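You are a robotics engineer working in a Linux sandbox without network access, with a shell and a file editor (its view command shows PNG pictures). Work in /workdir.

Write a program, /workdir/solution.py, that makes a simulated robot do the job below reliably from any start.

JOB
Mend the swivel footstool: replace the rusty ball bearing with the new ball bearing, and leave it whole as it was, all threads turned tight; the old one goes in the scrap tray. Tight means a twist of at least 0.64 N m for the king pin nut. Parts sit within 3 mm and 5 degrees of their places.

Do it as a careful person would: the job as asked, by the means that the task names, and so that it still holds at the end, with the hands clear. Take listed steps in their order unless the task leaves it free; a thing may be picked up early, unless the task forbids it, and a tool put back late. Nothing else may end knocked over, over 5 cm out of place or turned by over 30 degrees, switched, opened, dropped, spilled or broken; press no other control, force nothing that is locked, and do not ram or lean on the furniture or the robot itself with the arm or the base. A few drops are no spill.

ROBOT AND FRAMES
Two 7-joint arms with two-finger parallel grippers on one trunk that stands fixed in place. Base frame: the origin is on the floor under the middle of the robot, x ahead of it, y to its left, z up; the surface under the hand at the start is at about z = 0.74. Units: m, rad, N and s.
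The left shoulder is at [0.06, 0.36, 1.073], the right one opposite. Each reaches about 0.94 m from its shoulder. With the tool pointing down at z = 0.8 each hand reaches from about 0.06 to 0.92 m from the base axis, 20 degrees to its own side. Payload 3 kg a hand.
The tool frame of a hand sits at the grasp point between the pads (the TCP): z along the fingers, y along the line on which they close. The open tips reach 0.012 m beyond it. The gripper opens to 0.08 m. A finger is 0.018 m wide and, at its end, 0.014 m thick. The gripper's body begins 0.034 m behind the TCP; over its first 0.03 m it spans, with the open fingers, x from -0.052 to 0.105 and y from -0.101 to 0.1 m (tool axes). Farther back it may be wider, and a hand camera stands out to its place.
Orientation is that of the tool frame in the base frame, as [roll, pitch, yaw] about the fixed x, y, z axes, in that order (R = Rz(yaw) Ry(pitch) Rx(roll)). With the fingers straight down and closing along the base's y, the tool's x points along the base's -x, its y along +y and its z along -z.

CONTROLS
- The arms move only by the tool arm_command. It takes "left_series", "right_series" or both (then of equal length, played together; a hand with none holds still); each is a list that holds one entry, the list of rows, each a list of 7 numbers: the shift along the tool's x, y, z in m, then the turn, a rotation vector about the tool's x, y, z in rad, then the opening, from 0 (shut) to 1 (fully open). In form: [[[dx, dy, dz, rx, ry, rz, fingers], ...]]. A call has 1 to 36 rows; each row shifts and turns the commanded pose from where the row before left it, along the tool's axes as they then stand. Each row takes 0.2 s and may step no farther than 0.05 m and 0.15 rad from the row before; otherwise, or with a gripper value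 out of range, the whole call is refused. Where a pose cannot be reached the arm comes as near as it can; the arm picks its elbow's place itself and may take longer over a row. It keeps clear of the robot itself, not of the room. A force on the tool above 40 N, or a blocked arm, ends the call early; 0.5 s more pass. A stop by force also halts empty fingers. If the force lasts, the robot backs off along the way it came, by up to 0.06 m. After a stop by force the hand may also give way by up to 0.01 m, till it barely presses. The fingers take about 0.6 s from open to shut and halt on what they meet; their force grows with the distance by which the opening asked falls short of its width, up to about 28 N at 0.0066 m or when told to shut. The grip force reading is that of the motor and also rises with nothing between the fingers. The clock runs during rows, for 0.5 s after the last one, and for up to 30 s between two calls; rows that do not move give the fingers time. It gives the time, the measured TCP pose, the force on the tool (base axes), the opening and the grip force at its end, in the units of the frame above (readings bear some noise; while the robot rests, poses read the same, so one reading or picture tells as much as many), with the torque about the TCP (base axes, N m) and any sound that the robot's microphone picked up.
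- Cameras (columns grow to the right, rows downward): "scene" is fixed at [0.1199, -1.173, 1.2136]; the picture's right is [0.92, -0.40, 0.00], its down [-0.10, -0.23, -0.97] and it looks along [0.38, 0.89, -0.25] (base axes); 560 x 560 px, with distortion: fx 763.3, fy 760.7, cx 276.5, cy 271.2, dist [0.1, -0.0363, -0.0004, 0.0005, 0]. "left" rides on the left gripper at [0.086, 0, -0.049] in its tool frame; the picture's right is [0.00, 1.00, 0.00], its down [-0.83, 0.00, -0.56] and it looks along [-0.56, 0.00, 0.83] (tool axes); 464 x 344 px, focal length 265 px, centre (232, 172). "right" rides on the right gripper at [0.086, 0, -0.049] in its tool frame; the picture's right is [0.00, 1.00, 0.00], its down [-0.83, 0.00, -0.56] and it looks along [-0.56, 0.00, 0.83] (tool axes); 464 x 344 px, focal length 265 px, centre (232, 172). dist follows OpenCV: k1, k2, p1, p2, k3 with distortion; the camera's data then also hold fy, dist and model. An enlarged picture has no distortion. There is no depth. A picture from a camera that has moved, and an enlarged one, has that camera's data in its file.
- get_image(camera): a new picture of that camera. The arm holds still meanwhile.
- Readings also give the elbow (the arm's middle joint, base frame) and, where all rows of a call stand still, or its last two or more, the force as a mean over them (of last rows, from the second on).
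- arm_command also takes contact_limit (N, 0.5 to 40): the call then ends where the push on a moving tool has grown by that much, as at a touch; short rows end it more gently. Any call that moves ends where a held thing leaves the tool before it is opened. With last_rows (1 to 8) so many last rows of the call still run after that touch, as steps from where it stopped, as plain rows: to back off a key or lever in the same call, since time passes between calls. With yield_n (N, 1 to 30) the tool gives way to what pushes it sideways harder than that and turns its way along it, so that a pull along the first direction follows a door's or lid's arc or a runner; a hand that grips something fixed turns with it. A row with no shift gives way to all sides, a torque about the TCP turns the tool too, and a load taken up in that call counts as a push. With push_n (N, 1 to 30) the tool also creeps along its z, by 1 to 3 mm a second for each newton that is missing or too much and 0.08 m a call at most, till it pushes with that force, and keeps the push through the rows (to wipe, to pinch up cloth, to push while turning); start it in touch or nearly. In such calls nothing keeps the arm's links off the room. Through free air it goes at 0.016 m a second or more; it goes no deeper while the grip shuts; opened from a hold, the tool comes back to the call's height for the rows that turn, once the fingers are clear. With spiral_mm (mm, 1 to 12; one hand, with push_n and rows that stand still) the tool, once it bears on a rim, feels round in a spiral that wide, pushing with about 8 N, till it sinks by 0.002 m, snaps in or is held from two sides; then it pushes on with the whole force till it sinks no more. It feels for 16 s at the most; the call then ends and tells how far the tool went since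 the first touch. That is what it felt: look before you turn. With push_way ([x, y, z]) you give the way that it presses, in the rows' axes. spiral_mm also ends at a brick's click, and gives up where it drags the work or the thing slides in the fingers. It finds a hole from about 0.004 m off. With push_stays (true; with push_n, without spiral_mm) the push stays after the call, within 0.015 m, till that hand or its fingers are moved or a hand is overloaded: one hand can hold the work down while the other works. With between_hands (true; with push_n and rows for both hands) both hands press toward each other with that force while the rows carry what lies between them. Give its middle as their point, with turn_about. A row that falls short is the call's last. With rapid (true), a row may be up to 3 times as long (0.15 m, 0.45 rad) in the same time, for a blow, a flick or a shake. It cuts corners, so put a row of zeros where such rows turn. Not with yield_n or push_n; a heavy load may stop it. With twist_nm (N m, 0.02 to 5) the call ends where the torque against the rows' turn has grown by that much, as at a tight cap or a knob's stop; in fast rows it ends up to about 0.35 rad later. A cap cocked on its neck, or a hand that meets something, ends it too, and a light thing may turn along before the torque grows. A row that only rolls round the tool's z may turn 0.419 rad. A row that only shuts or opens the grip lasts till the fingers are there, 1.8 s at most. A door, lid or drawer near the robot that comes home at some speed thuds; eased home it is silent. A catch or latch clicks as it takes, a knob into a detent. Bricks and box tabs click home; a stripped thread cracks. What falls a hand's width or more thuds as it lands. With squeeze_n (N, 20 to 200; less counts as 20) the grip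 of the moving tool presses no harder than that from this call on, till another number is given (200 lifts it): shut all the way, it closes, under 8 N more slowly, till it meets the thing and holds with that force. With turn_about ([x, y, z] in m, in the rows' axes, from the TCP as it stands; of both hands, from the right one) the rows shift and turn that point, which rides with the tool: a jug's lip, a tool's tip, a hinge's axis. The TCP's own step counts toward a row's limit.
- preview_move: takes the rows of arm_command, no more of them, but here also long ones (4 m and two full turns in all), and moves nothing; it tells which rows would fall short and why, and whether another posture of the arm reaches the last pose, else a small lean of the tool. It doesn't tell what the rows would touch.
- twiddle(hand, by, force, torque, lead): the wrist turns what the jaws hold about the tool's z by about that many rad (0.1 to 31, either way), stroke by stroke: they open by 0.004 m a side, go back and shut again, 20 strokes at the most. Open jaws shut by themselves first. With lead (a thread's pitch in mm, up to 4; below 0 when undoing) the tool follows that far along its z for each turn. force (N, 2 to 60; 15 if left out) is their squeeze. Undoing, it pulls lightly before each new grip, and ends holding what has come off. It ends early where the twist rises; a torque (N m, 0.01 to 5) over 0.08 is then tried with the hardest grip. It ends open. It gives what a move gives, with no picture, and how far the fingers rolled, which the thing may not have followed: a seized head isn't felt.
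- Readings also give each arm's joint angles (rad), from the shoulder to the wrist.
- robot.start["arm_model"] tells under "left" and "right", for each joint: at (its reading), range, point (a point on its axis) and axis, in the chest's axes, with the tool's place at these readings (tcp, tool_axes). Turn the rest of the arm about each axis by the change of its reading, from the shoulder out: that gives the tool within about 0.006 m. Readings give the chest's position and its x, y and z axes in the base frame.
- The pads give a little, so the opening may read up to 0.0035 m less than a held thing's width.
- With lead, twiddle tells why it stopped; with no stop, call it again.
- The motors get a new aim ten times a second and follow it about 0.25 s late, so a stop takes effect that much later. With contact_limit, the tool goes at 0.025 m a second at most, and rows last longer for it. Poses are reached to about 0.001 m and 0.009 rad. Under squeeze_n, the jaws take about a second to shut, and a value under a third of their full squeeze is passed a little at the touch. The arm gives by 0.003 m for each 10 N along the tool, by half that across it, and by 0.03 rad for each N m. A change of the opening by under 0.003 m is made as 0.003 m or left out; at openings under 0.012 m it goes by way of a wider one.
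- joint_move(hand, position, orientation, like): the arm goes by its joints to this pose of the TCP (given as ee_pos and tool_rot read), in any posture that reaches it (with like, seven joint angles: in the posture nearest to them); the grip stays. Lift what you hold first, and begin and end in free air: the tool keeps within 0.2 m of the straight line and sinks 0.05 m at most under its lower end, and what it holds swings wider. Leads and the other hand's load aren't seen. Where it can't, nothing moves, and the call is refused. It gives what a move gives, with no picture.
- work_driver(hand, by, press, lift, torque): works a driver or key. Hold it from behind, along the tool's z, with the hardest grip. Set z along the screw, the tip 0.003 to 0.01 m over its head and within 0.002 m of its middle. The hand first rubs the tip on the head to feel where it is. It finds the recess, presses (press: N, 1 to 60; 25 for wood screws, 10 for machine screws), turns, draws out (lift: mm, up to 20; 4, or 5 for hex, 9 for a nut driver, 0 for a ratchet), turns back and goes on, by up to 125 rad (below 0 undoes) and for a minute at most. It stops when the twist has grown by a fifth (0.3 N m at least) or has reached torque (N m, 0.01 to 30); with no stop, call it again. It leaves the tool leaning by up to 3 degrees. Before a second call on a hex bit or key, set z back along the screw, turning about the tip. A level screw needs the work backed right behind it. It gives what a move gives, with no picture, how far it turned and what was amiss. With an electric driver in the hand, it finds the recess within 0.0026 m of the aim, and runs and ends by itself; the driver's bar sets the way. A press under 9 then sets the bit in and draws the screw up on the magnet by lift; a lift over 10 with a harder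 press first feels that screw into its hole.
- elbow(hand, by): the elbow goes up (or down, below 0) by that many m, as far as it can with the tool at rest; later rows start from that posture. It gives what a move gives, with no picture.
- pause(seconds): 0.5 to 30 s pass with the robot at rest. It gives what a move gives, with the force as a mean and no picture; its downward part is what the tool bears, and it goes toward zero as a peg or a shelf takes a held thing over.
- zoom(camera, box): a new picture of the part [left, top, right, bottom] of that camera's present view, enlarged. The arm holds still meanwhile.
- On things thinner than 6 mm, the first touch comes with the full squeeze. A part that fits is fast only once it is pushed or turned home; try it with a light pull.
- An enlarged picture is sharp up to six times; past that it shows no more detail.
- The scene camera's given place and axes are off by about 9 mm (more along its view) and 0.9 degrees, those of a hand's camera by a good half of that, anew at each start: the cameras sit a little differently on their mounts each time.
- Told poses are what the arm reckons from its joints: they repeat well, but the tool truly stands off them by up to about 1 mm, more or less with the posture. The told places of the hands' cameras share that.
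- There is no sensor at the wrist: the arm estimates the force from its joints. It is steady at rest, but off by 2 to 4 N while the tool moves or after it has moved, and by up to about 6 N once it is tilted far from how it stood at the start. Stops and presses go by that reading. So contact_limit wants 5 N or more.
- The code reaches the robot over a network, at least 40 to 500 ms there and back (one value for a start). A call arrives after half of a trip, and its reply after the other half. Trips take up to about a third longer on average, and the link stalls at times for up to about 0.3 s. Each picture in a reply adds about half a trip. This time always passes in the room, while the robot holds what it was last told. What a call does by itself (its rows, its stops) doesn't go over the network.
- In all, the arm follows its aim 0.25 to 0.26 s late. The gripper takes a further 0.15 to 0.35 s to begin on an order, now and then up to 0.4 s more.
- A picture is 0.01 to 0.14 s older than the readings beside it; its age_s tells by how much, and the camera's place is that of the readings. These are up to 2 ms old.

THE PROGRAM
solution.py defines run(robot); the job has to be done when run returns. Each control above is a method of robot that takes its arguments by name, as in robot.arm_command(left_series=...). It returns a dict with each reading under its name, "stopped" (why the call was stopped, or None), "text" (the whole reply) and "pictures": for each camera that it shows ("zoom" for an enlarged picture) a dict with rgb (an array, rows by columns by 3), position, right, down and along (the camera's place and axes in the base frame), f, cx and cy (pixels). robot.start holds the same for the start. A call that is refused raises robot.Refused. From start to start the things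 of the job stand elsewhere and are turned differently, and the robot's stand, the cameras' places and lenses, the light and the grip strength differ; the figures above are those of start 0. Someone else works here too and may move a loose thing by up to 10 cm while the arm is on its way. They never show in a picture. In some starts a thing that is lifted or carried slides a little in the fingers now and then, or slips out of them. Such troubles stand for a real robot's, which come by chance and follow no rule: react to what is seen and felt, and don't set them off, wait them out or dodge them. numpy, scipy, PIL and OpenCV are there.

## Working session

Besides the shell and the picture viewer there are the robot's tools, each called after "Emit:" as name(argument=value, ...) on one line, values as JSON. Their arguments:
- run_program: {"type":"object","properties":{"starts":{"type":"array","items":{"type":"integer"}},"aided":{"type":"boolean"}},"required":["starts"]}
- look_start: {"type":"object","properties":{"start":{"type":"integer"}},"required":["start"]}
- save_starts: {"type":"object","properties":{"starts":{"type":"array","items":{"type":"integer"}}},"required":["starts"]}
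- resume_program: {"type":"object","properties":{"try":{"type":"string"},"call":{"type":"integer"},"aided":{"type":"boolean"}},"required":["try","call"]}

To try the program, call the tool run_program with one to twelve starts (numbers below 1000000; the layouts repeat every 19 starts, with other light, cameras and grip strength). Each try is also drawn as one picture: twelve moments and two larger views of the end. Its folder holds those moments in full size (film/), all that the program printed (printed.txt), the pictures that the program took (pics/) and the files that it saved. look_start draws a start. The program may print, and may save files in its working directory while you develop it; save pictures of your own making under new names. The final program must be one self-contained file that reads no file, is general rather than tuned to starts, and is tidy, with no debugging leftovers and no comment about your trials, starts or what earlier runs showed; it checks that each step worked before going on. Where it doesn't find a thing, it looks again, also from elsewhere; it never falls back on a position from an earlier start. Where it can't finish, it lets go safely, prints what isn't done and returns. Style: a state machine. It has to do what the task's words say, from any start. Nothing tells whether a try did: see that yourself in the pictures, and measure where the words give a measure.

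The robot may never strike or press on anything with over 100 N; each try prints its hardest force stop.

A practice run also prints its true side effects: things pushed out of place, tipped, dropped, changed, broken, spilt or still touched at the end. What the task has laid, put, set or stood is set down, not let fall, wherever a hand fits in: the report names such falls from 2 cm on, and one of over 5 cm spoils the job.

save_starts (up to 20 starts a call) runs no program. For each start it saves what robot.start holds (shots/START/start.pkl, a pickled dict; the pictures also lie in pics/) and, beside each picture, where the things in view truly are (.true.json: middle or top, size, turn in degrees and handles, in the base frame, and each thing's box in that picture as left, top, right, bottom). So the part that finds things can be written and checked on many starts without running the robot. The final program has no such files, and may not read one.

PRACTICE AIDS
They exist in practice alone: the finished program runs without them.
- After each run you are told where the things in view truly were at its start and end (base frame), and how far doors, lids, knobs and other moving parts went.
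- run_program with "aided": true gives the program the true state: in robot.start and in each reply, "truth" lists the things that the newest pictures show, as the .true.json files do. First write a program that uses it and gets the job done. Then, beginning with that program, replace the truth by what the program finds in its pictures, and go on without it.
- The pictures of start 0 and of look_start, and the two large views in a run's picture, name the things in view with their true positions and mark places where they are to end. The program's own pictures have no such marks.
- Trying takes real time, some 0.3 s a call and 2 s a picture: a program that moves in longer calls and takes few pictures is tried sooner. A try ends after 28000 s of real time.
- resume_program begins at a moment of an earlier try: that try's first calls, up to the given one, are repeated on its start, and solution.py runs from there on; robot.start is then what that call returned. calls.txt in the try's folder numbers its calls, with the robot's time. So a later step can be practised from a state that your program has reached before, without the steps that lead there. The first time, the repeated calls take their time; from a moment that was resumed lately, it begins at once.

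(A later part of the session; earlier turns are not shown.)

View /tmp/a.png

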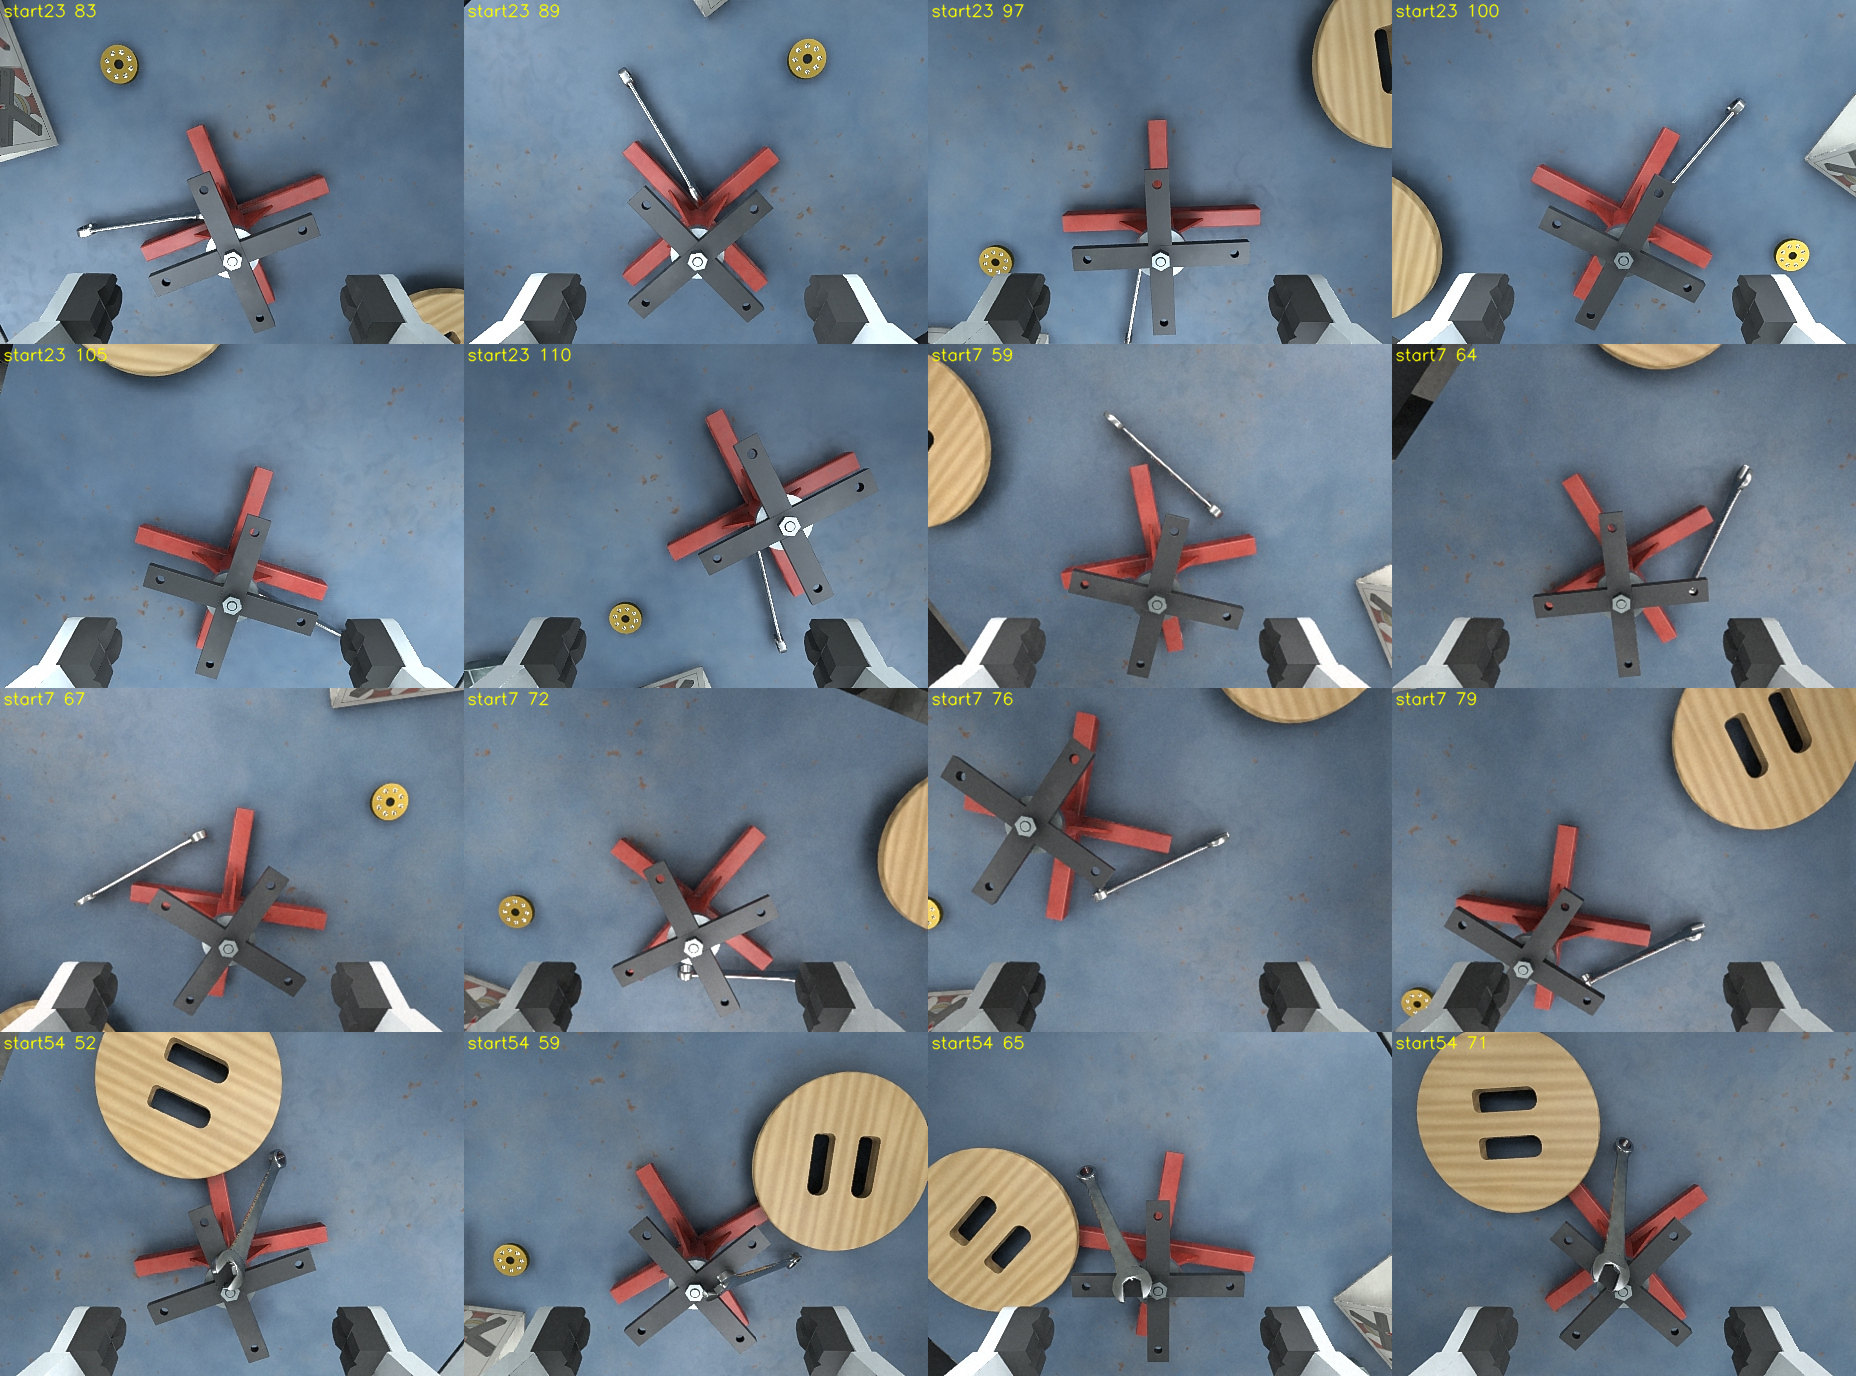

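```bash
cd /workdir && wc -l src/*.py && cat src/p0_head.py src/p1_*.py
```

```text
    83 src/p0_head.py
   213 src/p1_shapes.py
   227 src/p2_vision.py
   183 src/p3_arm.py
    73 src/p4_table.py
   686 src/p5_bench.py
   744 src/p6_job.py
  2209 total
"""Mend the swivel footstool: swap its rusty ball bearing for the new one.

The left hand does the work on the stool. The right hand steadies the stool
against the spanner and carries what lies out of the left hand's reach. Things
are found by matching their outlines in the pictures of the hand cameras.

Poses are 4x4 matrices. A thing's frame lies in the middle of its top face. A
hand's frame lies at its TCP, z toward the wrist and x away from its camera.
"""
import math
from collections import Counter, namedtuple
from contextlib import suppress
from itertools import product, takewhile
from math import pi, radians

import cv2
import numpy as np
from scipy.ndimage import gaussian_filter1d
from scipy.spatial import KDTree
from scipy.spatial.transform import Rotation


# ---------------------------------------------------------------- poses

def pose(x=0.0, y=0.0, z=0.0, yaw=0.0, pitch=0.0):
    cos, sin, cos_pitch, sin_pitch = math.cos(yaw), math.sin(yaw), math.cos(pitch), math.sin(pitch)
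    return np.array([[cos * cos_pitch, -sin, cos * sin_pitch, x], [sin * cos_pitch, cos, sin * sin_pitch, y],
                     [-sin_pitch, 0.0, cos_pitch, z], [0.0, 0.0, 0.0, 1.0]])


def from_twist(twist):
    """The pose of a shift followed by a rotation vector."""
    matrix = np.eye(4)
    matrix[:3, :3] = Rotation.from_rotvec(twist[3:]).as_matrix()
    matrix[:3, 3] = twist[:3]
    return matrix


def to_twist(matrix):
    return np.r_[matrix[:3, 3], Rotation.from_matrix(matrix[:3, :3]).as_rotvec()]


def inverse(matrix):
    return np.linalg.inv(matrix)


def transform(matrix, points):
    return np.asarray(points, float) @ matrix[:3, :3].T + matrix[:3, 3]


def raised(matrix, height):
    return pose(z=height) @ matrix


def yaw_of(matrix):
    return math.atan2(matrix[1, 0] - matrix[0, 1], matrix[0, 0] + matrix[1, 1])


def tilt_of(matrix):
    return math.acos(np.clip(matrix[2, 2], -1.0, 1.0))


def level(matrix):
    return pose(*matrix[:3, 3], yaw_of(matrix))


def wrap(angle, period=2 * pi):
    return (angle + period / 2) % period - period / 2


def distance(a, b):
    """The horizontal distance between two poses."""
    return float(np.linalg.norm(a[:2, 3] - b[:2, 3]))


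def angle_between(a, b):
    return math.acos(np.clip(((a[:3, :3] * b[:3, :3]).sum() - 1) / 2, -1.0, 1.0))


def bearing_to(origin, point):
    return math.atan2(point[1] - origin[1], point[0] - origin[0])


# ---------------------------------------------------------------- shapes

Outline = namedtuple("Outline", "points tangents walls slack")
FINGER_SECTIONS = ([(-0.001, -0.013), (0.015, -0.013), (0.017, 0.012), (-0.001, 0.012)],
                   [(-0.001, 0.012), (0.017, 0.008), (0.045, 0.035), (0.0, 0.035)])


def line(start, end, count, z=0.0):
    start, end = np.array([*start, z]), np.array([*end, z])
    points = start + np.linspace(0.08, 0.92, count)[:, None] * (end - start)
    return points, np.tile((end - start) / np.linalg.norm(end - start), (count, 1)), np.zeros((count, 3))


def arc(radius, count, centre=(0, 0), degrees=(0, 360), z=0.0):
    angles = np.radians(np.interp(np.arange(count) + 0.5, [0, count], degrees))
    cos, sin, zero = np.cos(angles), np.sin(angles), np.zeros(count)
    points = np.stack([centre[0] + radius * cos, centre[1] + radius * sin, zero + z], 1)
    return points, np.stack([-sin, cos, zero], 1), np.zeros((count, 3))


def lower_edge(curve, depth):
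    """The foot of the wall under a curve that runs anticlockwise round a thing."""
    points, tangents, _ = curve
    return points - [0, 0, depth], tangents, np.cross(tangents, [0, 0, 1])


def moved(curves, matrix):
    turn = matrix[:3, :3].T
    return [(transform(matrix, points), tangents @ turn, walls @ turn) for points, tangents, walls in curves]


def repeated(curves, times):
    return [curve for k in range(times) for curve in moved(curves, pose(yaw=2 * pi * k / times))]


def outline(curves, slack=0.3):
    """Joins curves drawn in millimetres; slack is how far the true edges may stray from them."""
    points, tangents, walls = (np.vstack(column) for column in zip(*curves))
    return Outline(points / 1000, tangents, walls, slack / 1000)


def slot(y):
    return [line((-33, y - 14), (27.7, y - 14), 14), line((-33, y + 14), (27.7, y + 14), 14),
            line((-40, y - 7), (-40, y + 7), 5),
            arc(7, 3, (-33, y + 7), (90, 180)), arc(7, 3, (-33, y - 7), (180, 270)),
            arc(12.3, 5, (27.7, y + 1.7), (0, 90)), arc(12.3, 5, (27.7, y - 1.7), (270, 360))]


SLOTS = outline(slot(29) + slot(-29))
SEAT = outline(slot(29) + slot(-29) + [arc(115, 110, z=-2)], slack=2.0)
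NUT_FLAT = line((8.63, -5), (8.63, 5), 8)
NUT = outline(repeated([NUT_FLAT, lower_edge(NUT_FLAT, 8.15)], 6) + [arc(5.33, 24)], slack=0.2)
PIN = outline([arc(4, 28), lower_edge(arc(5, 28), 2.2), lower_edge(arc(5, 28), 8)], slack=0.2)
FEET = outline(repeated([line((70, -13), (140, -13), 10), line((140, -13), (140, 13), 4),
                         line((140, 13), (70, 13), 10)], 4), slack=1.5)
JAW_TURN = radians(16)
JAW_CURVES = moved([line((-5, 8.9), (13.7, 8.9), 14), line((-5, -8.9), (13.7, -8.9), 14),
                    line((-9.3, 1.5), (-5, 8.9), 5), line((-9.3, -1.5), (-5, -8.9), 5),
                    arc(19.3, 42, (-1.85, 0), (50, 310))], pose(yaw=JAW_TURN))
JAW = outline(JAW_CURVES + moved([arc(19.3, 20, (-1.85, 0), (115, 215))], pose(yaw=JAW_TURN)), slack=0.4)
SHANK = [line((x0, side * w0 - 2.3), (x1, side * w1 - 2.3), count, z=-2) for side in (-1, 1)
         for x0, w0, x1, w1, count in ((-165, 7.6, -100, 8.2, 16), (-100, 8.2, -40, 9, 14), (-40, 9, -22, 11.2, 5))]
SPANNER = outline(JAW_CURVES + SHANK + [arc(14, 22, (-185, -2.3), z=4), arc(9.8, 16, (-185, -2.3), z=4)], slack=1.0)
TRAY_SIDES = [line((-60, -50), (60, -50), 16), line((60, -50), (60, 50), 14)]
TRAY = outline(repeated(TRAY_SIDES + [lower_edge(side, 25) for side in TRAY_SIDES]
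                        + [line((-57, -47), (57, -47), 16), line((57, -47), (57, 47), 14)], 2), slack=1.0)


def disc(radius, bore, thickness):
    rim = arc(radius, 56)
    return outline([rim, lower_edge(rim, thickness), arc(bore, 28)])


BEARING = disc(25, 6.5, 7.5)
RING = disc(28, 6.5, 9)
CROSS_EDGES = [line((12, -12), (90, -12), 16), line((90, -12), (90, 12), 5), line((90, 12), (12, 12), 16)]
CROSS = outline(repeated(CROSS_EDGES + [lower_edge(edge, 8) for edge in CROSS_EDGES] + [arc(4.5, 12, (75, 0))], 4)
                + [arc(6.6, 16)], slack=0.4)

MIRROR = np.diag([1.0, -1.0, 1.0, 1.0])
THICKEST_RIM = 0.017

# The base's feet, gussets, column and cup, as points under the top of the king pin.
BASE_BODY = outline(repeated([line((15, y), (145, y), 22, -114) for y in (-13, 0, 13)]
                             + [line((15, 0), (15 + reach, 0), 5, -55 - 1.2 * reach) for reach in range(5, 50, 8)], 4)
                    + [arc(17, 12, z=z) for z in range(-140, -40, 15)] + [arc(31, 28, z=z) for z in (-48, -36)]).points
SEAT_BODY = outline([arc(radius, radius // 2) for radius in range(20, 110, 15)]).points


def carried(shape, matrix):
    """An outline as it lies in another frame."""
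    return Outline(*moved([shape[:3]], matrix)[0], shape.slack)


def surroundings(shape, place, margin):
    """Points that frame an outline, with a margin all round."""
    points = transform(place, shape.points)
    return np.vstack([points + [dx, dy, 0] for dx in (-margin, margin) for dy in (-margin, margin)])


class Thing:
    """A thing of the job: its shape, how it is held, and where it is thought to be.

    height:    of its top face over the table it lies on
    cell:      the grid on which its outline is matched from close by
    period:    the turn after which it looks the same, 0 if it is round
    footprint: discs (x, radius) that cover it and the open fingers round it
    grips:     poses of the hand in its frame; width is what the fingers then span
    standoff:  how far over a grip the hand must be to see all of it
    seated:    the height of its top face over the king pin's top, on the stool
    tumbles:   how it may lie after a fall: its tilt, and which of its sides is down, in degrees
    """

    def __init__(self, name, shape, height, cell, period, footprint, grips=(), width=0.0, standoff=0.06,
                 seated=None, detail=None, tumbles=()):
        self.name, self.shape, self.height, self.cell, self.period = name, shape, height, cell, period
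        self.footprint, self.grips, self.width, self.standoff = footprint, grips, width, standoff
        self.seated, self.detail, self.tumbles = seated, detail or shape, list(tumbles)
        self.place = self.last_seen = self.home = None
        self.on_stool = False
        self.failed_grips = []

    def lose(self, last_seen):
        self.place, self.last_seen = None, last_seen

    def points(self):
        return transform(self.place, self.shape.points)

    def makeshift_grips(self):
        """Grips that serve to bring it out of a tight spot."""
        return [grip @ pose(pitch=radians(lean)) for lean in (0, -10, -18, 15, 30) for grip in self.grips]

    def turn_step(self, cell):
        """A turn that is small enough for matching on this grid."""
        points, tangents = self.shape.points - self.shape.points.mean(0), self.shape.tangents
        return 1.6 * cell / max(np.abs((points * tangents).sum(1)).max(), 5 * cell)

    def turns(self, cell, span=None):
        """The turns to try in matching, over the span or all round."""
        if not self.period:
            return [0.0]
        step = self.turn_step(cell)
        if span is None:
            return list(np.arange(0, self.period, step))
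        count = math.ceil(span / step)
        return list(np.arange(-count, count + 1) * step)

    def lowest(self, place):
        """The height of its lowest point in this pose: on its rim, or on the pegs farther in."""
        underside = [self.shape.points * [share, share, 0] - [0, 0, depth]
                     for share, depth in ((1.0, min(self.height, THICKEST_RIM)), (0.65, self.height))]
        return transform(place, underside)[..., 2].min()

    def all_round(self, places, cell):
        """These poses, set down on a surface at height 0 and swung all round its origin."""
        return [pose(z=-self.lowest(place), yaw=yaw) @ place
                for place in places for yaw in np.arange(0, 2 * pi, self.turn_step(cell))]

    def flat_rests(self, cell):
        """Its poses when it lies flat on a surface at height 0."""
        return [pose(z=self.height, yaw=turn) for turn in self.turns(cell)]

    def tipped_rests(self, cell):
        """Its poses when it leans or stands on edge on a surface at height 0."""
        return self.all_round([pose(pitch=tilt) @ pose(yaw=side) for tilt, side in np.radians(self.tumbles)], cell)

    def propped_rests(self, cell):
        """Its poses when it is propped up steeply against something that stands at the origin."""
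        return []

    def alike(self, place):
        """The poses in which the thing lies just as it does in this one."""
        step = {0: pi / 12, pi / 3: pi / 3}.get(self.period, 2 * pi)
        return [place @ pose(yaw=k * step) for k in range(round(2 * pi / step))]


class Spanner(Thing):
    """The spanner, whose jaw points to the other side when it has fallen on its back."""

    def __init__(self):
        super().__init__("spanner", SPANNER, 0.0064, 0.0015, 2 * pi,
                         [(0, 0.035), (-0.08, 0.045), (-0.13, 0.035), (-0.18, 0.03)],
                         grips=[pose(-0.082, -0.0023, 0.007, pi)], width=0.018, standoff=0.12, detail=JAW,
                         tumbles=[*product((10, 22), (0, 180)), *product((30, 55), (90, 270))])
        self.jaw_turn = JAW_TURN

    def propped_rests(self, cell):
        return self.all_round([pose(0.085, pitch=radians(tilt)) @ from_twist([0, 0, 0, radians(roll), 0, 0])
                               @ pose(yaw=end) @ pose(0.092)
                               for tilt in (35, 47) for end in (0, pi) for roll in (0, -40, 40)], cell)

    def turn_over(self):
        self.shape, self.detail = carried(self.shape, MIRROR), carried(self.detail, MIRROR)
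        self.grips, self.jaw_turn = [MIRROR @ self.grips[0] @ MIRROR], -self.jaw_turn

    def makeshift_grips(self):
        """Adds grips the other way round, and grips nearer to the ring."""
        grips = super().makeshift_grips()
        grips += [self.grips[0] @ pose(yaw=pi) @ inverse(self.grips[0]) @ grip for grip in grips]
        return [pose(along - grip[0, 3]) @ grip for along in (-0.085, -0.12, -0.152) for grip in grips]

    def hold_at(self, along):
        self.grips = [pose(np.clip(along, -0.09, -0.072), *self.grips[0][1:3, 3], pi)]

    def balance(self, droop):
        """Moves the grip along the shank, toward the end that has sunk."""
        self.hold_at(self.grips[0][0, 3] - math.copysign(0.005, droop))

    def on_edge(self, middle, yaw):
        """Its pose when it stands on edge, with its middle over this point."""
        return pose(*middle[:2], middle[2], yaw - pi / 2, pi / 2) @ pose(yaw=pi / 2) @ pose(0.092)
```

```bash
cd /workdir && cat src/p2_*.py
```

```text
# ---------------------------------------------------------------- vision

def camera_pose(picture):
    axes = np.stack([picture["right"], picture["down"], picture["along"]], 1)
    left, _, right = np.linalg.svd(axes)
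    matrix = np.eye(4)
    matrix[:3, :3] = left @ right
    matrix[:3, 3] = picture["position"]
    return matrix


class Camera:
    """A hand camera: its told place on the hand and the correction found for it."""

    def __init__(self, picture, hand):
        self.on_hand = inverse(hand) @ camera_pose(picture)
        self.mount = self.expected_mount = np.zeros(6)
        self.mount_spread = np.array([0.004, 0.004] + [0.008] * 4)
        self.calibrated = False
        self.table_tints = []
        self.focal = picture["f"]
        self.centre = np.array([picture["cx"], picture["cy"]])
        self.size = np.array(picture["rgb"].shape[1::-1])

    def place(self):
        """Where it truly sits on the hand."""
        return self.on_hand @ from_twist(self.mount)

    def zoom_box(self, hand, points):
        """The part of the view that shows these points, or None for all of it."""
        local = transform(inverse(hand @ self.place()), points)
        pixels = self.centre + self.focal * local[:, :2] / np.maximum(local[:, 2:], 0.01)
        low, high = np.clip([pixels.min(0), pixels.max(0)], 0, self.size)
        share = max(((high - low) / self.size).max(), 1 / 6)
        if share > 0.85:
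            return None
        extent = np.ceil(self.size * share)
        corner = np.clip(np.round((low + high - extent) / 2), 0, self.size - extent)
        return [int(value) for value in (*corner, *(corner + extent))]


class View:
    """One picture of a hand camera."""

    def __init__(self, picture, camera, hand, opening):
        self.image = np.asarray(picture["rgb"], np.float32)
        self.camera, self.hand, self.told = camera, hand, hand @ camera.on_hand
        self.focal = picture["f"]
        self.centre = np.array([picture["cx"], picture["cy"]])
        self.open_sight = np.ones(self.image.shape[:2], np.uint8)
        self.open_sight[[0, -1]] = self.open_sight[:, [0, -1]] = 0
        for side in (-1, 1):
            for section in FINGER_SECTIONS:
                corners = [(x, side * (opening / 2 + y), z) for y, z in section for x in (-0.011, 0.011)]
                pixels = self.project(transform(self.hand, corners))
                cv2.fillConvexPoly(self.open_sight, cv2.convexHull(pixels.astype(np.int32)), 0)

    def pose(self, mount=None):
        return self.told @ from_twist(self.camera.mount if mount is None else mount)

    def project(self, points, mount=None):
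        local = transform(inverse(self.pose(mount)), points)
        return self.centre + self.focal * local[..., :2] / np.maximum(local[..., 2:], 1e-3)

    def at_height(self, point, height):
        """Where the line of sight through the point is at this height."""
        eye = self.pose()[:3, 3]
        return eye + (point - eye) * (height - eye[2]) / (point[2] - eye[2])

    def pixel_size(self, point):
        return np.linalg.norm(point - self.pose()[:3, 3], axis=-1) / self.focal

    def faces(self, outline, place):
        """How squarely the camera looks at a thing's top face: 1 from straight above it, 0 edge on."""
        ray = self.pose()[:3, 3] - transform(place, outline.points.mean(0))
        return ray @ place[:3, 2] / np.linalg.norm(ray)

    def in_sight(self, pixels):
        height, width = self.open_sight.shape
        column = np.clip(pixels[..., 0], 0, width - 1).astype(int)
        row = np.clip(pixels[..., 1], 0, height - 1).astype(int)
        return self.open_sight[row, column] > 0

    def sample(self, pixels, image=None):
        """The colours at an array of pixels of any shape."""
        flat = np.clip(pixels.reshape(len(pixels), -1, 2) - 0.5, -5, 5000).astype(np.float32)
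        colours = cv2.remap(self.image if image is None else image, flat[..., 0], flat[..., 1],
                            cv2.INTER_LINEAR, borderMode=cv2.BORDER_REPLICATE)
        return colours.reshape(*pixels.shape[:-1], 3)

    def smoothed(self, point, cell):
        return cv2.GaussianBlur(self.image, (0, 0), max(0.5, 0.45 * cell / self.pixel_size(point)))

    def facing(self, outline, place):
        """The points and tangents of an outline that are not hidden by its own walls."""
        eye = transform(inverse(place), self.pose()[:3, 3])
        rays = eye - outline.points
        shown = (rays * outline.walls).sum(1) >= 0.1 * np.linalg.norm(rays, axis=1) * outline.walls.any(1)
        return outline.points[shown], outline.tangents[shown]


def edge_field(image):
    """Edge direction (as a doubled angle) weighted by a strength that saturates at 1."""
    image = cv2.GaussianBlur(image, (0, 0), 0.7)
    gx = cv2.Sobel(image, cv2.CV_32F, 1, 0, scale=1 / 8)
    gy = cv2.Sobel(image, cv2.CV_32F, 0, 1, scale=1 / 8)
    xx, yy, xy = (cv2.transform(term, np.full((1, 3), 1 / 3)) for term in (gx * gx, gy * gy, gx * gy))
    strength = np.sqrt(xx + yy) + 1e-3
    return np.dstack([xx - yy, 2 * xy]) / (strength * (strength + 4.0))[..., None]


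def match(view, outline, guesses, reach, cell, plane):
    """Slides the outline round each guess, along the x and y of a plane; gives (score, pose), best first."""
    into_plane = inverse(plane)
    eye, middle = (into_plane @ view.pose())[:3, 3], transform(into_plane @ guesses[0], outline.points.mean(0))
    depth, steps = eye[2] - middle[2], int(reach / cell)
    drawings = []
    for guess in guesses:
        points, tangents = view.facing(outline, guess)
        rays = transform(into_plane @ guess, [points, points + 1e-4 * tangents]) - eye
        if rays[..., 2].max() < -0.012:
            here, ahead = rays[..., :2] * depth / -rays[..., 2:]
            doubled = 2 * np.arctan2(*(ahead - here).T[::-1])
            drawings.append((np.round(here / cell).astype(int), doubled, guess, -rays[..., 2].mean() / depth))
    if not drawings:
        return []
    every = np.vstack([drawing[0] for drawing in drawings])
    low, high = every.min(0) - steps - 2, every.max(0) + steps + 3
    x, y = np.meshgrid(*(eye[axis] + np.arange(low[axis], high[axis]) * cell for axis in (0, 1)))
    pixels = view.project(transform(plane, np.dstack([x, y, np.full_like(x, middle[2])])))
    image = view.sample(pixels, view.smoothed(transform(plane, middle), cell))
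    field = edge_field(image) * view.in_sight(pixels)[..., None]
    found = []
    for cells, doubled, guess, scale in drawings:
        corner, (width, height) = cells.min(0), np.ptp(cells, axis=0) + 1
        template = np.zeros((height, width, 2), np.float32)
        np.add.at(template, tuple((cells - corner).T[::-1]), -np.stack([np.cos(doubled), np.sin(doubled)], 1))
        left, top = corner - steps - low
        window = field[top:top + height + 2 * steps, left:left + width + 2 * steps]
        scores = cv2.matchTemplate(window, template, cv2.TM_CCORR) / len(cells)
        for _ in range(1 if steps < 30 else 2):
            _, score, _, peak = cv2.minMaxLoc(scores)
            found.append((score, pose(*plane[:3, :2] @ np.subtract(peak, steps) * cell * scale) @ guess))
            cv2.circle(scores, peak, 8, -1.0, -1)
    return sorted(found, key=lambda item: -item[0])


Edges = namedtuple("Edges", "view points pixels normals noise quality")


def find_edges(view, outline, place, reach):
    """The edge nearest to each point of the outline, sought across it as far as reach."""
    points, tangents = view.facing(outline, place)
    pixels = view.project(transform(place, points))
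    seen = view.in_sight(pixels)
    points, tangents, pixels = points[seen], tangents[seen], pixels[seen]
    if len(points) < 8:
        return Edges(view, points, pixels, pixels, np.ones(len(points)), 0.0)
    along = view.project(transform(place, points + 1e-4 * tangents)) - pixels
    along /= np.linalg.norm(along, axis=1, keepdims=True)
    normals = along[:, ::-1] * [1, -1]
    size = view.pixel_size(transform(place, points))
    reach = max(2.0, reach / np.median(size))
    offsets = np.arange(-reach - 3, reach + 3.01, 0.5)
    strip = view.sample(pixels[:, None, None] + offsets[:, None, None] * normals[:, None, None]
                        + np.array([-2.0, 0.0, 2.0])[:, None] * along[:, None, None])
    slope = np.linalg.norm(gaussian_filter1d(strip.mean(2), 1.6, axis=1, order=1), axis=2) * 2 / math.sqrt(3)
    peaks = (slope >= np.roll(slope, 1, 1)) & (slope >= np.roll(slope, -1, 1)) & (np.abs(offsets) <= reach)
    worth = peaks * slope / (slope + 10.0) * np.exp(-0.5 * (offsets / (0.7 * reach)) ** 2)
    index, best = np.arange(len(points)), np.clip(worth.argmax(1), 1, len(offsets) - 2)
    before, peak, after = (slope[index, best + step] for step in (-1, 0, 1))
    shift = offsets[best] + 0.25 * (before - after) / np.minimum(before - 2 * peak + after, -1e-6)
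    sideways = np.linalg.norm(strip[index, best, 2] - strip[index, best, 0], axis=1) / 4 / math.sqrt(3)
    good = peaks[index, best] & (peak > 1.5) & (sideways < 0.5 * peak)
    close = np.abs(shift) < np.maximum(0.8, outline.slack / size)
    quality = (good * close * np.minimum(peak / 4, 1)).sum() / max(len(points), 0.5 * len(seen))
    return Edges(view, points[good], (pixels + shift[:, None] * normals)[good], normals[good],
                 np.hypot(0.3, 0.3 * outline.slack / size[good]), quality)


def solve(edge_sets, place, expected, spread, softness=1.0, camera=None):
    """The pose that lays the outline on its edges; with a camera, also that camera's mount."""
    state = to_twist(inverse(expected) @ place)
    prior, spread = np.zeros(6), np.asarray(spread, float)
    if camera:
        state, prior = np.r_[state, camera.mount], np.r_[prior, camera.expected_mount]
        spread = np.r_[spread, camera.mount_spread]

    def misfit(values):
        trial, mount = expected @ from_twist(values[:6]), values[6:] if camera else None
        return np.concatenate([
            ((e.view.project(transform(trial, e.points), mount) - e.pixels) * e.normals).sum(1) / e.noise
            for e in edge_sets])

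    for _ in range(4):
        errors = misfit(state)
        slopes = np.stack([(misfit(state + step) - errors) / 1e-6 for step in np.eye(len(state)) * 1e-6], 1)
        weighted = slopes.T * 0.25 / (1 + (errors / (1.5 * softness)) ** 2)
        state = state - np.linalg.solve(weighted @ slopes + np.diag(spread ** -2.0),
                                        weighted @ errors + (state - prior) * spread ** -2.0)
    if camera:
        camera.mount = state[6:]
    return expected @ from_twist(state[:6])


Sighting = namedtuple("Sighting", "place quality edges")


def refine(view, outline, place, cell, spread):
    """Fits the outline closely, from a pose that is right to about a cell.

    Seen edge on, an outline would fit any straight edge; such a fit counts for nothing.
    """
    expected = place
    for reach, softness in ((2.5, 4.0), (1.5, 2.0), (1.0, 1.0), (0.6, 1.0)):
        place = solve([find_edges(view, outline, place, reach * cell)], place, expected, spread, softness)
    edges = find_edges(view, outline, place, 0.6 * cell)
    return Sighting(place, edges.quality if view.faces(outline, place) > 0.3 else 0.0, edges)


def locate(view, outline, guesses, reach, cell, spread, tries=4):
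    """The best close fit of the outline round the guesses."""
    fits = [refine(view, outline, place, cell, spread)
            for _, place in match(view, outline, guesses, reach, cell, guesses[len(guesses) // 2])[:tries]]
    return max(fits, key=lambda fit: fit.quality, default=Sighting(guesses[0], 0.0, None))
```

```bash
cd /workdir && cat src/p3_*.py src/p4_*.py
```

```text
# ---------------------------------------------------------------- arms

class Setback(Exception):
    """A step went wrong in a way that a fresh attempt may mend."""


class Lost(Setback):
    """The thing in hand has slipped out of the fingers."""


class Arm:
    """One arm with its gripper and camera."""

    TOOL_AXES = np.array([-1.0, 1.0, -1.0])
    WRIST_BEHIND, WRIST_ASIDE = 0.207, 0.088
    FULL_OPENING = 0.08

    def __init__(self, robot, side, team):
        start = robot.start
        model = start["arm_model"][side]
        self.robot, self.side, self.team = robot, side, team
        self.shoulder = start["chest position"] + np.array(model["point"][1]) @ np.array(start["chest axes"])
        self.roll_sense = np.sign(model["axis"][6][2])
        self.roll_range = np.sort(np.array(model["range"][6]) * self.roll_sense)
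        self.read(robot.pause(seconds=0.5))
        self.aim = self.pose
        self.opening = self.FULL_OPENING
        self.camera = Camera(robot.get_image(camera=side)["pictures"][side], self.pose)
        self.load = self.held = None
        self.makeshift = False
        self.midline = 0.0
        team.append(self)

    def read(self, reply):
        side = self.side
        self.pose = pose(*reply[f"{side}_ee_pos"])
        self.pose[:3, :3] = Rotation.from_euler("xyz", reply[f"{side}_tool_rot"]).as_matrix() * self.TOOL_AXES
        self.force = np.array(reply[f"{side}_contact_force"])
        self.torque = np.array(reply[f"{side}_ft_torque"])
        self.width = reply[f"{side}_gripper_width"]
        self.squeeze = reply[f"{side}_grip_force"]
        self.last_joint = reply[f"{side}_joint angles"][6] * self.roll_sense
        self.elbow = np.array(reply[f"{side}_elbow"])
        self.hindered = any("out of reach" in name for name in reply)

    def take_reply(self, reply):
        """Takes in the readings of both arms; a stop sets every aim to the measured pose."""
        DBG.reply = reply  #dbg
        for arm in self.team:
            arm.read(reply)
            if reply["stopped"]:
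                arm.aim = arm.pose
        if reply["stopped"] and "as much as was asked" not in reply["stopped"]: log(self.side, "STOP", reply["stopped"][:150], fmt(self.pose), self.force)  #dbg
        if "sound" in reply["text"].lower() or "hear" in reply["text"].lower(): log("SOUND", [l for l in reply["text"].splitlines() if "sound" in l.lower() or "hear" in l.lower()])  #dbg
        if abs(self.elbow_aside()) > 0.17: log("ELBOW", self.side, "%.3f" % self.elbow_aside(), fmt(self.pose), reply[self.side + "_joint angles"])  #dbg
        if self.load and self.width < self.load.width - 0.008:
            lost, self.load = self.load, None
            lost.lose(self.pose)
            lost.on_stool = False
            self.aim = self.pose
            raise Lost(f"the {lost.name} slipped out of the fingers")
        return reply["stopped"]

    def roll(self, hand, near=None):
        """The wrist's last joint at this pose, as the hand's turn away from the arm's direction."""
        near = self.roll_range.mean() if near is None else near
        return near + wrap(yaw_of(hand) - bearing_to(self.shoulder, hand[:3, 3]) - near)

    def stretch(self, hand):
        """How far the wrist is from the shoulder at this pose."""
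        axis = hand[:3, 2]
        span = hand[:3, 3] + self.WRIST_BEHIND * axis - self.shoulder
        along = span @ axis
        return math.hypot(along, np.linalg.norm(span - along * axis) - self.WRIST_ASIDE)

    def reaches(self, hand, stretch=0.70, margin=0.12):
        low, high = self.roll_range
        return 0.27 < self.stretch(hand) < stretch and low + margin < self.roll(hand) < high - margin

    def elbow_aside(self):
        """How far the elbow stands to the left of the upright plane through shoulder and wrist."""
        wrist = transform(self.pose, (0, 0, self.WRIST_BEHIND))
        return (self.elbow - self.shoulder) @ pose(yaw=bearing_to(self.shoulder, wrist))[:3, 1]

    def raise_elbow(self):
        """Brings the elbow back on top if it has swung out, where it could meet the room."""
        if abs(self.elbow_aside()) > 0.12:
            self.take_reply(self.robot.elbow(hand=self.side, by=0.3))
            self.aim = self.pose

    def gripping(self, place, grip):
        """The pose at which the fingers, whose middle lies a little off the TCP, close evenly."""
        return place @ grip @ pose(y=-self.midline)

    def short_of(self, hand):
        """How far the hand has yet to go along its axis to this pose."""
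        return (self.pose - hand)[:3, 3] @ hand[:3, 2]

    def route(self, goal, step):
        """Poses on a straight way to the goal, turning the way that the wrist allows."""
        first = self.roll(self.aim, self.last_joint)
        last = self.roll(goal, first) if abs(self.roll(goal, first) - first) < 0.2 else self.roll(goal)
        ends = []
        for hand, roll in ((self.aim, first), (goal, last)):
            yaw = bearing_to(self.shoulder, hand[:3, 3]) + roll
            ends.append(np.r_[hand[:3, 3], yaw, to_twist(pose(yaw=-yaw) @ hand)[3:]])
        change = ends[1] - ends[0]
        turn = abs(change[3]) + np.linalg.norm(change[4:])
        count = max(1, math.ceil(max(np.linalg.norm(change[:3]) / step, turn / 0.14)))
        stops = (ends[0] + change * k / count for k in range(1, count + 1))
        return [pose(*stop[:4]) @ from_twist(np.r_[0, 0, 0, stop[4:]]) for stop in stops]

    def play(self, poses, **options):
        """Runs through the poses; gives the reason if the robot stopped on the way."""
        poses = [*poses, poses[-1]]
        for first in range(0, len(poses), 36):
            rows = []
            for hand in poses[first:first + 36]:
                twist = to_twist(inverse(self.aim) @ hand) * np.tile(self.TOOL_AXES, 2)
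                rows.append([*twist.tolist(), self.opening / self.FULL_OPENING])
                self.aim = hand
            stopped = self.take_reply(self.robot.arm_command(**{f"{self.side}_series": [rows]}, **options))
            if "out of reach" in DBG.reply["text"]: log("REACH", self.side, fmt(self.aim), fmt(self.pose), [v for k, v in DBG.reply.items() if "out of reach" in k])  #dbg
            if stopped or "push_n" in options:
                self.aim = self.pose
                return stopped
            miss = to_twist(inverse(self.aim) @ self.pose)
            give = np.linalg.norm(self.force) / 1200
            if np.linalg.norm(miss[:3]) > 0.015 + give or np.linalg.norm(miss[3:]) > 0.1:
                log("SHORT", self.side, fmt(self.aim), fmt(self.pose), DBG.reply[self.side + "_joint angles"])  #dbg
                self.aim = self.pose
                raise Setback(f"the {self.side} arm fell short of its way")
        return None

    def go(self, goal, step=None):
        """Moves through free air."""
        stopped = self.play(self.route(goal, step or (0.03 if self.load else 0.045)))
        if stopped:
            raise Setback(f"the {self.side} arm was stopped: {stopped}")

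    def swing_over(self, goal):
        """Moves high over the table, by way of nearer points if the straight way would overstretch the arm."""
        excess = max(map(self.stretch, self.route(goal, 0.045))) - max(0.714, self.stretch(goal))
        if excess > 0.002:
            inward = pose(*pose(yaw=bearing_to(goal[:3, 3], self.shoulder))[:3, 0] * (excess + 0.02))
            self.go(inward @ self.aim)
            self.go(inward @ goal)
        self.go(goal)
        self.aim = self.pose

    def settle(self, goal, within=0.0004):
        self.go(goal)
        self.trim(goal, within)

    def trim(self, goal, within):
        """Works off the error that the arm is left with at its goal."""
        for _ in range(5):
            miss = to_twist(inverse(self.pose) @ goal)
            if np.linalg.norm(miss[:3]) < within and np.linalg.norm(miss[3:]) < 0.01:
                break
            self.go(self.aim @ from_twist(0.8 * miss))

    def feel(self, shift, limit=6.0, step=0.002):
        """Shifts the hand slowly; tells whether it touched something on the way."""
        return bool(self.play(self.route(pose(*shift) @ self.aim, step), contact_limit=limit))

    def feel_to(self, height, limit=6.0, step=0.002):
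        return self.feel((0, 0, height - self.pose[2, 3]), limit, step)

    def set_fingers(self, opening):
        self.opening = float(np.clip(opening, 0.0, self.FULL_OPENING))
        self.play([self.aim] * 2)

    def look(self, points=None):
        """A picture of the hand camera, enlarged on the given points where that helps."""
        return self.look_into(None if points is None else self.camera.zoom_box(self.pose, points))

    def look_into(self, box):
        reply = self.robot.zoom(camera=self.side, box=box) if box else self.robot.get_image(camera=self.side)
        DBG.picture(reply, self)  #dbg
        return View(reply["pictures"]["zoom" if box else self.side], self.camera, self.pose, self.width)


# ---------------------------------------------------------------- the table

TABLE = 0.74


def tint(colours):
    """Colour without brightness: log red and log blue over green."""
    logs = np.log(np.asarray(colours, np.float32) + 8.0)
    return logs[..., ::2] - logs[..., 1:2]


class TableMap:
    """Where the table has been seen to be bare, and where only low things lie on it."""

    CELL = 0.005

    def __init__(self):
        x, y = np.meshgrid(np.arange(0.1, 1.2, self.CELL), np.arange(-0.7, 0.9, self.CELL), indexing="ij")
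        self.points = np.dstack([x, y, np.full_like(x, TABLE)])
        self.bare, self.low = np.zeros((2, *x.shape), bool)

    def add(self, view):
        """Marks the large even patch that has the colour most common in this view."""
        pixels = view.project(self.points)
        seen = view.in_sight(pixels)
        colours = cv2.medianBlur(view.sample(pixels, cv2.medianBlur(view.image, 5)), 3)
        tints = tint(colours)
        counts, reds, blues = np.histogram2d(*tints[seen].T, bins=40, range=[[-1, 1], [-1, 1]])
        counts = cv2.GaussianBlur(counts, (0, 0), 1.0) * (blues[None, :-1] > reds[:-1, None] + 0.08)
        red, blue = np.unravel_index(counts.argmax(), counts.shape)
        alike = np.linalg.norm(tints - [reds[red] + 0.025, blues[blue] + 0.025], axis=2) < 0.19
        logs = np.log(colours + 8.0)
        contrast = cv2.morphologyEx(logs, cv2.MORPH_GRADIENT, np.ones((3, 3))).max(2)
        _, patches = cv2.connectedComponents((seen & alike & (contrast < 0.12)).astype(np.uint8), connectivity=4)
        sizes = np.bincount(patches[patches > 0], minlength=2)
        patch = (patches == sizes.argmax()) & (patches > 0)
        if patch.any():
            view.camera.table_tints.append(np.median(tints[patch], axis=0))
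        self.bare |= cv2.morphologyEx(patch.astype(np.uint8), cv2.MORPH_CLOSE, np.ones((5, 5))) > 0

    def streaks(self, view):
        """The thin things that this view shows on open table, each as the points that it covers."""
        image = view.image.astype(np.uint8)
        ground = cv2.medianBlur(image, 41)
        pixels = view.project(self.points)
        contrast = view.sample(pixels, cv2.dilate(cv2.absdiff(image, ground), np.ones((5, 5)))).max(2)
        count, patches = cv2.connectedComponents((view.in_sight(pixels) & (contrast > 30)).astype(np.uint8))
        off_colour = tint(view.sample(pixels, ground)) - np.median(view.camera.table_tints, axis=0)
        open_table = (self.bare | self.low) & (np.linalg.norm(off_colour, axis=2) < 0.15)
        masks = (patches == patch for patch in range(1, count))
        return [self.points[mask] for mask in masks if open_table[mask].mean() > 0.9]

    def within(self, centre, radius):
        return np.linalg.norm(self.points[..., :2] - centre[:2], axis=2) < radius

    def under(self, thing, margin=0.0):
        return np.any([self.within(transform(thing.place, (x, 0, 0)), radius + margin)
                       for x, radius in thing.footprint], axis=0)

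    def clearance(self, free):
        """A function that gives the distance from points to the nearest cell that is not free."""
        distances = cv2.distanceTransform(free.astype(np.uint8), cv2.DIST_L2, 5) * self.CELL

        def at(points):
            cells = np.round((np.asarray(points)[..., :2] - self.points[0, 0, :2]) / self.CELL).astype(int)
            cells = np.clip(cells, 0, np.array(free.shape) - 1)
            return distances[cells[..., 0], cells[..., 1]]
        return at

    def room(self):
        return self.clearance(self.bare | self.low)
```

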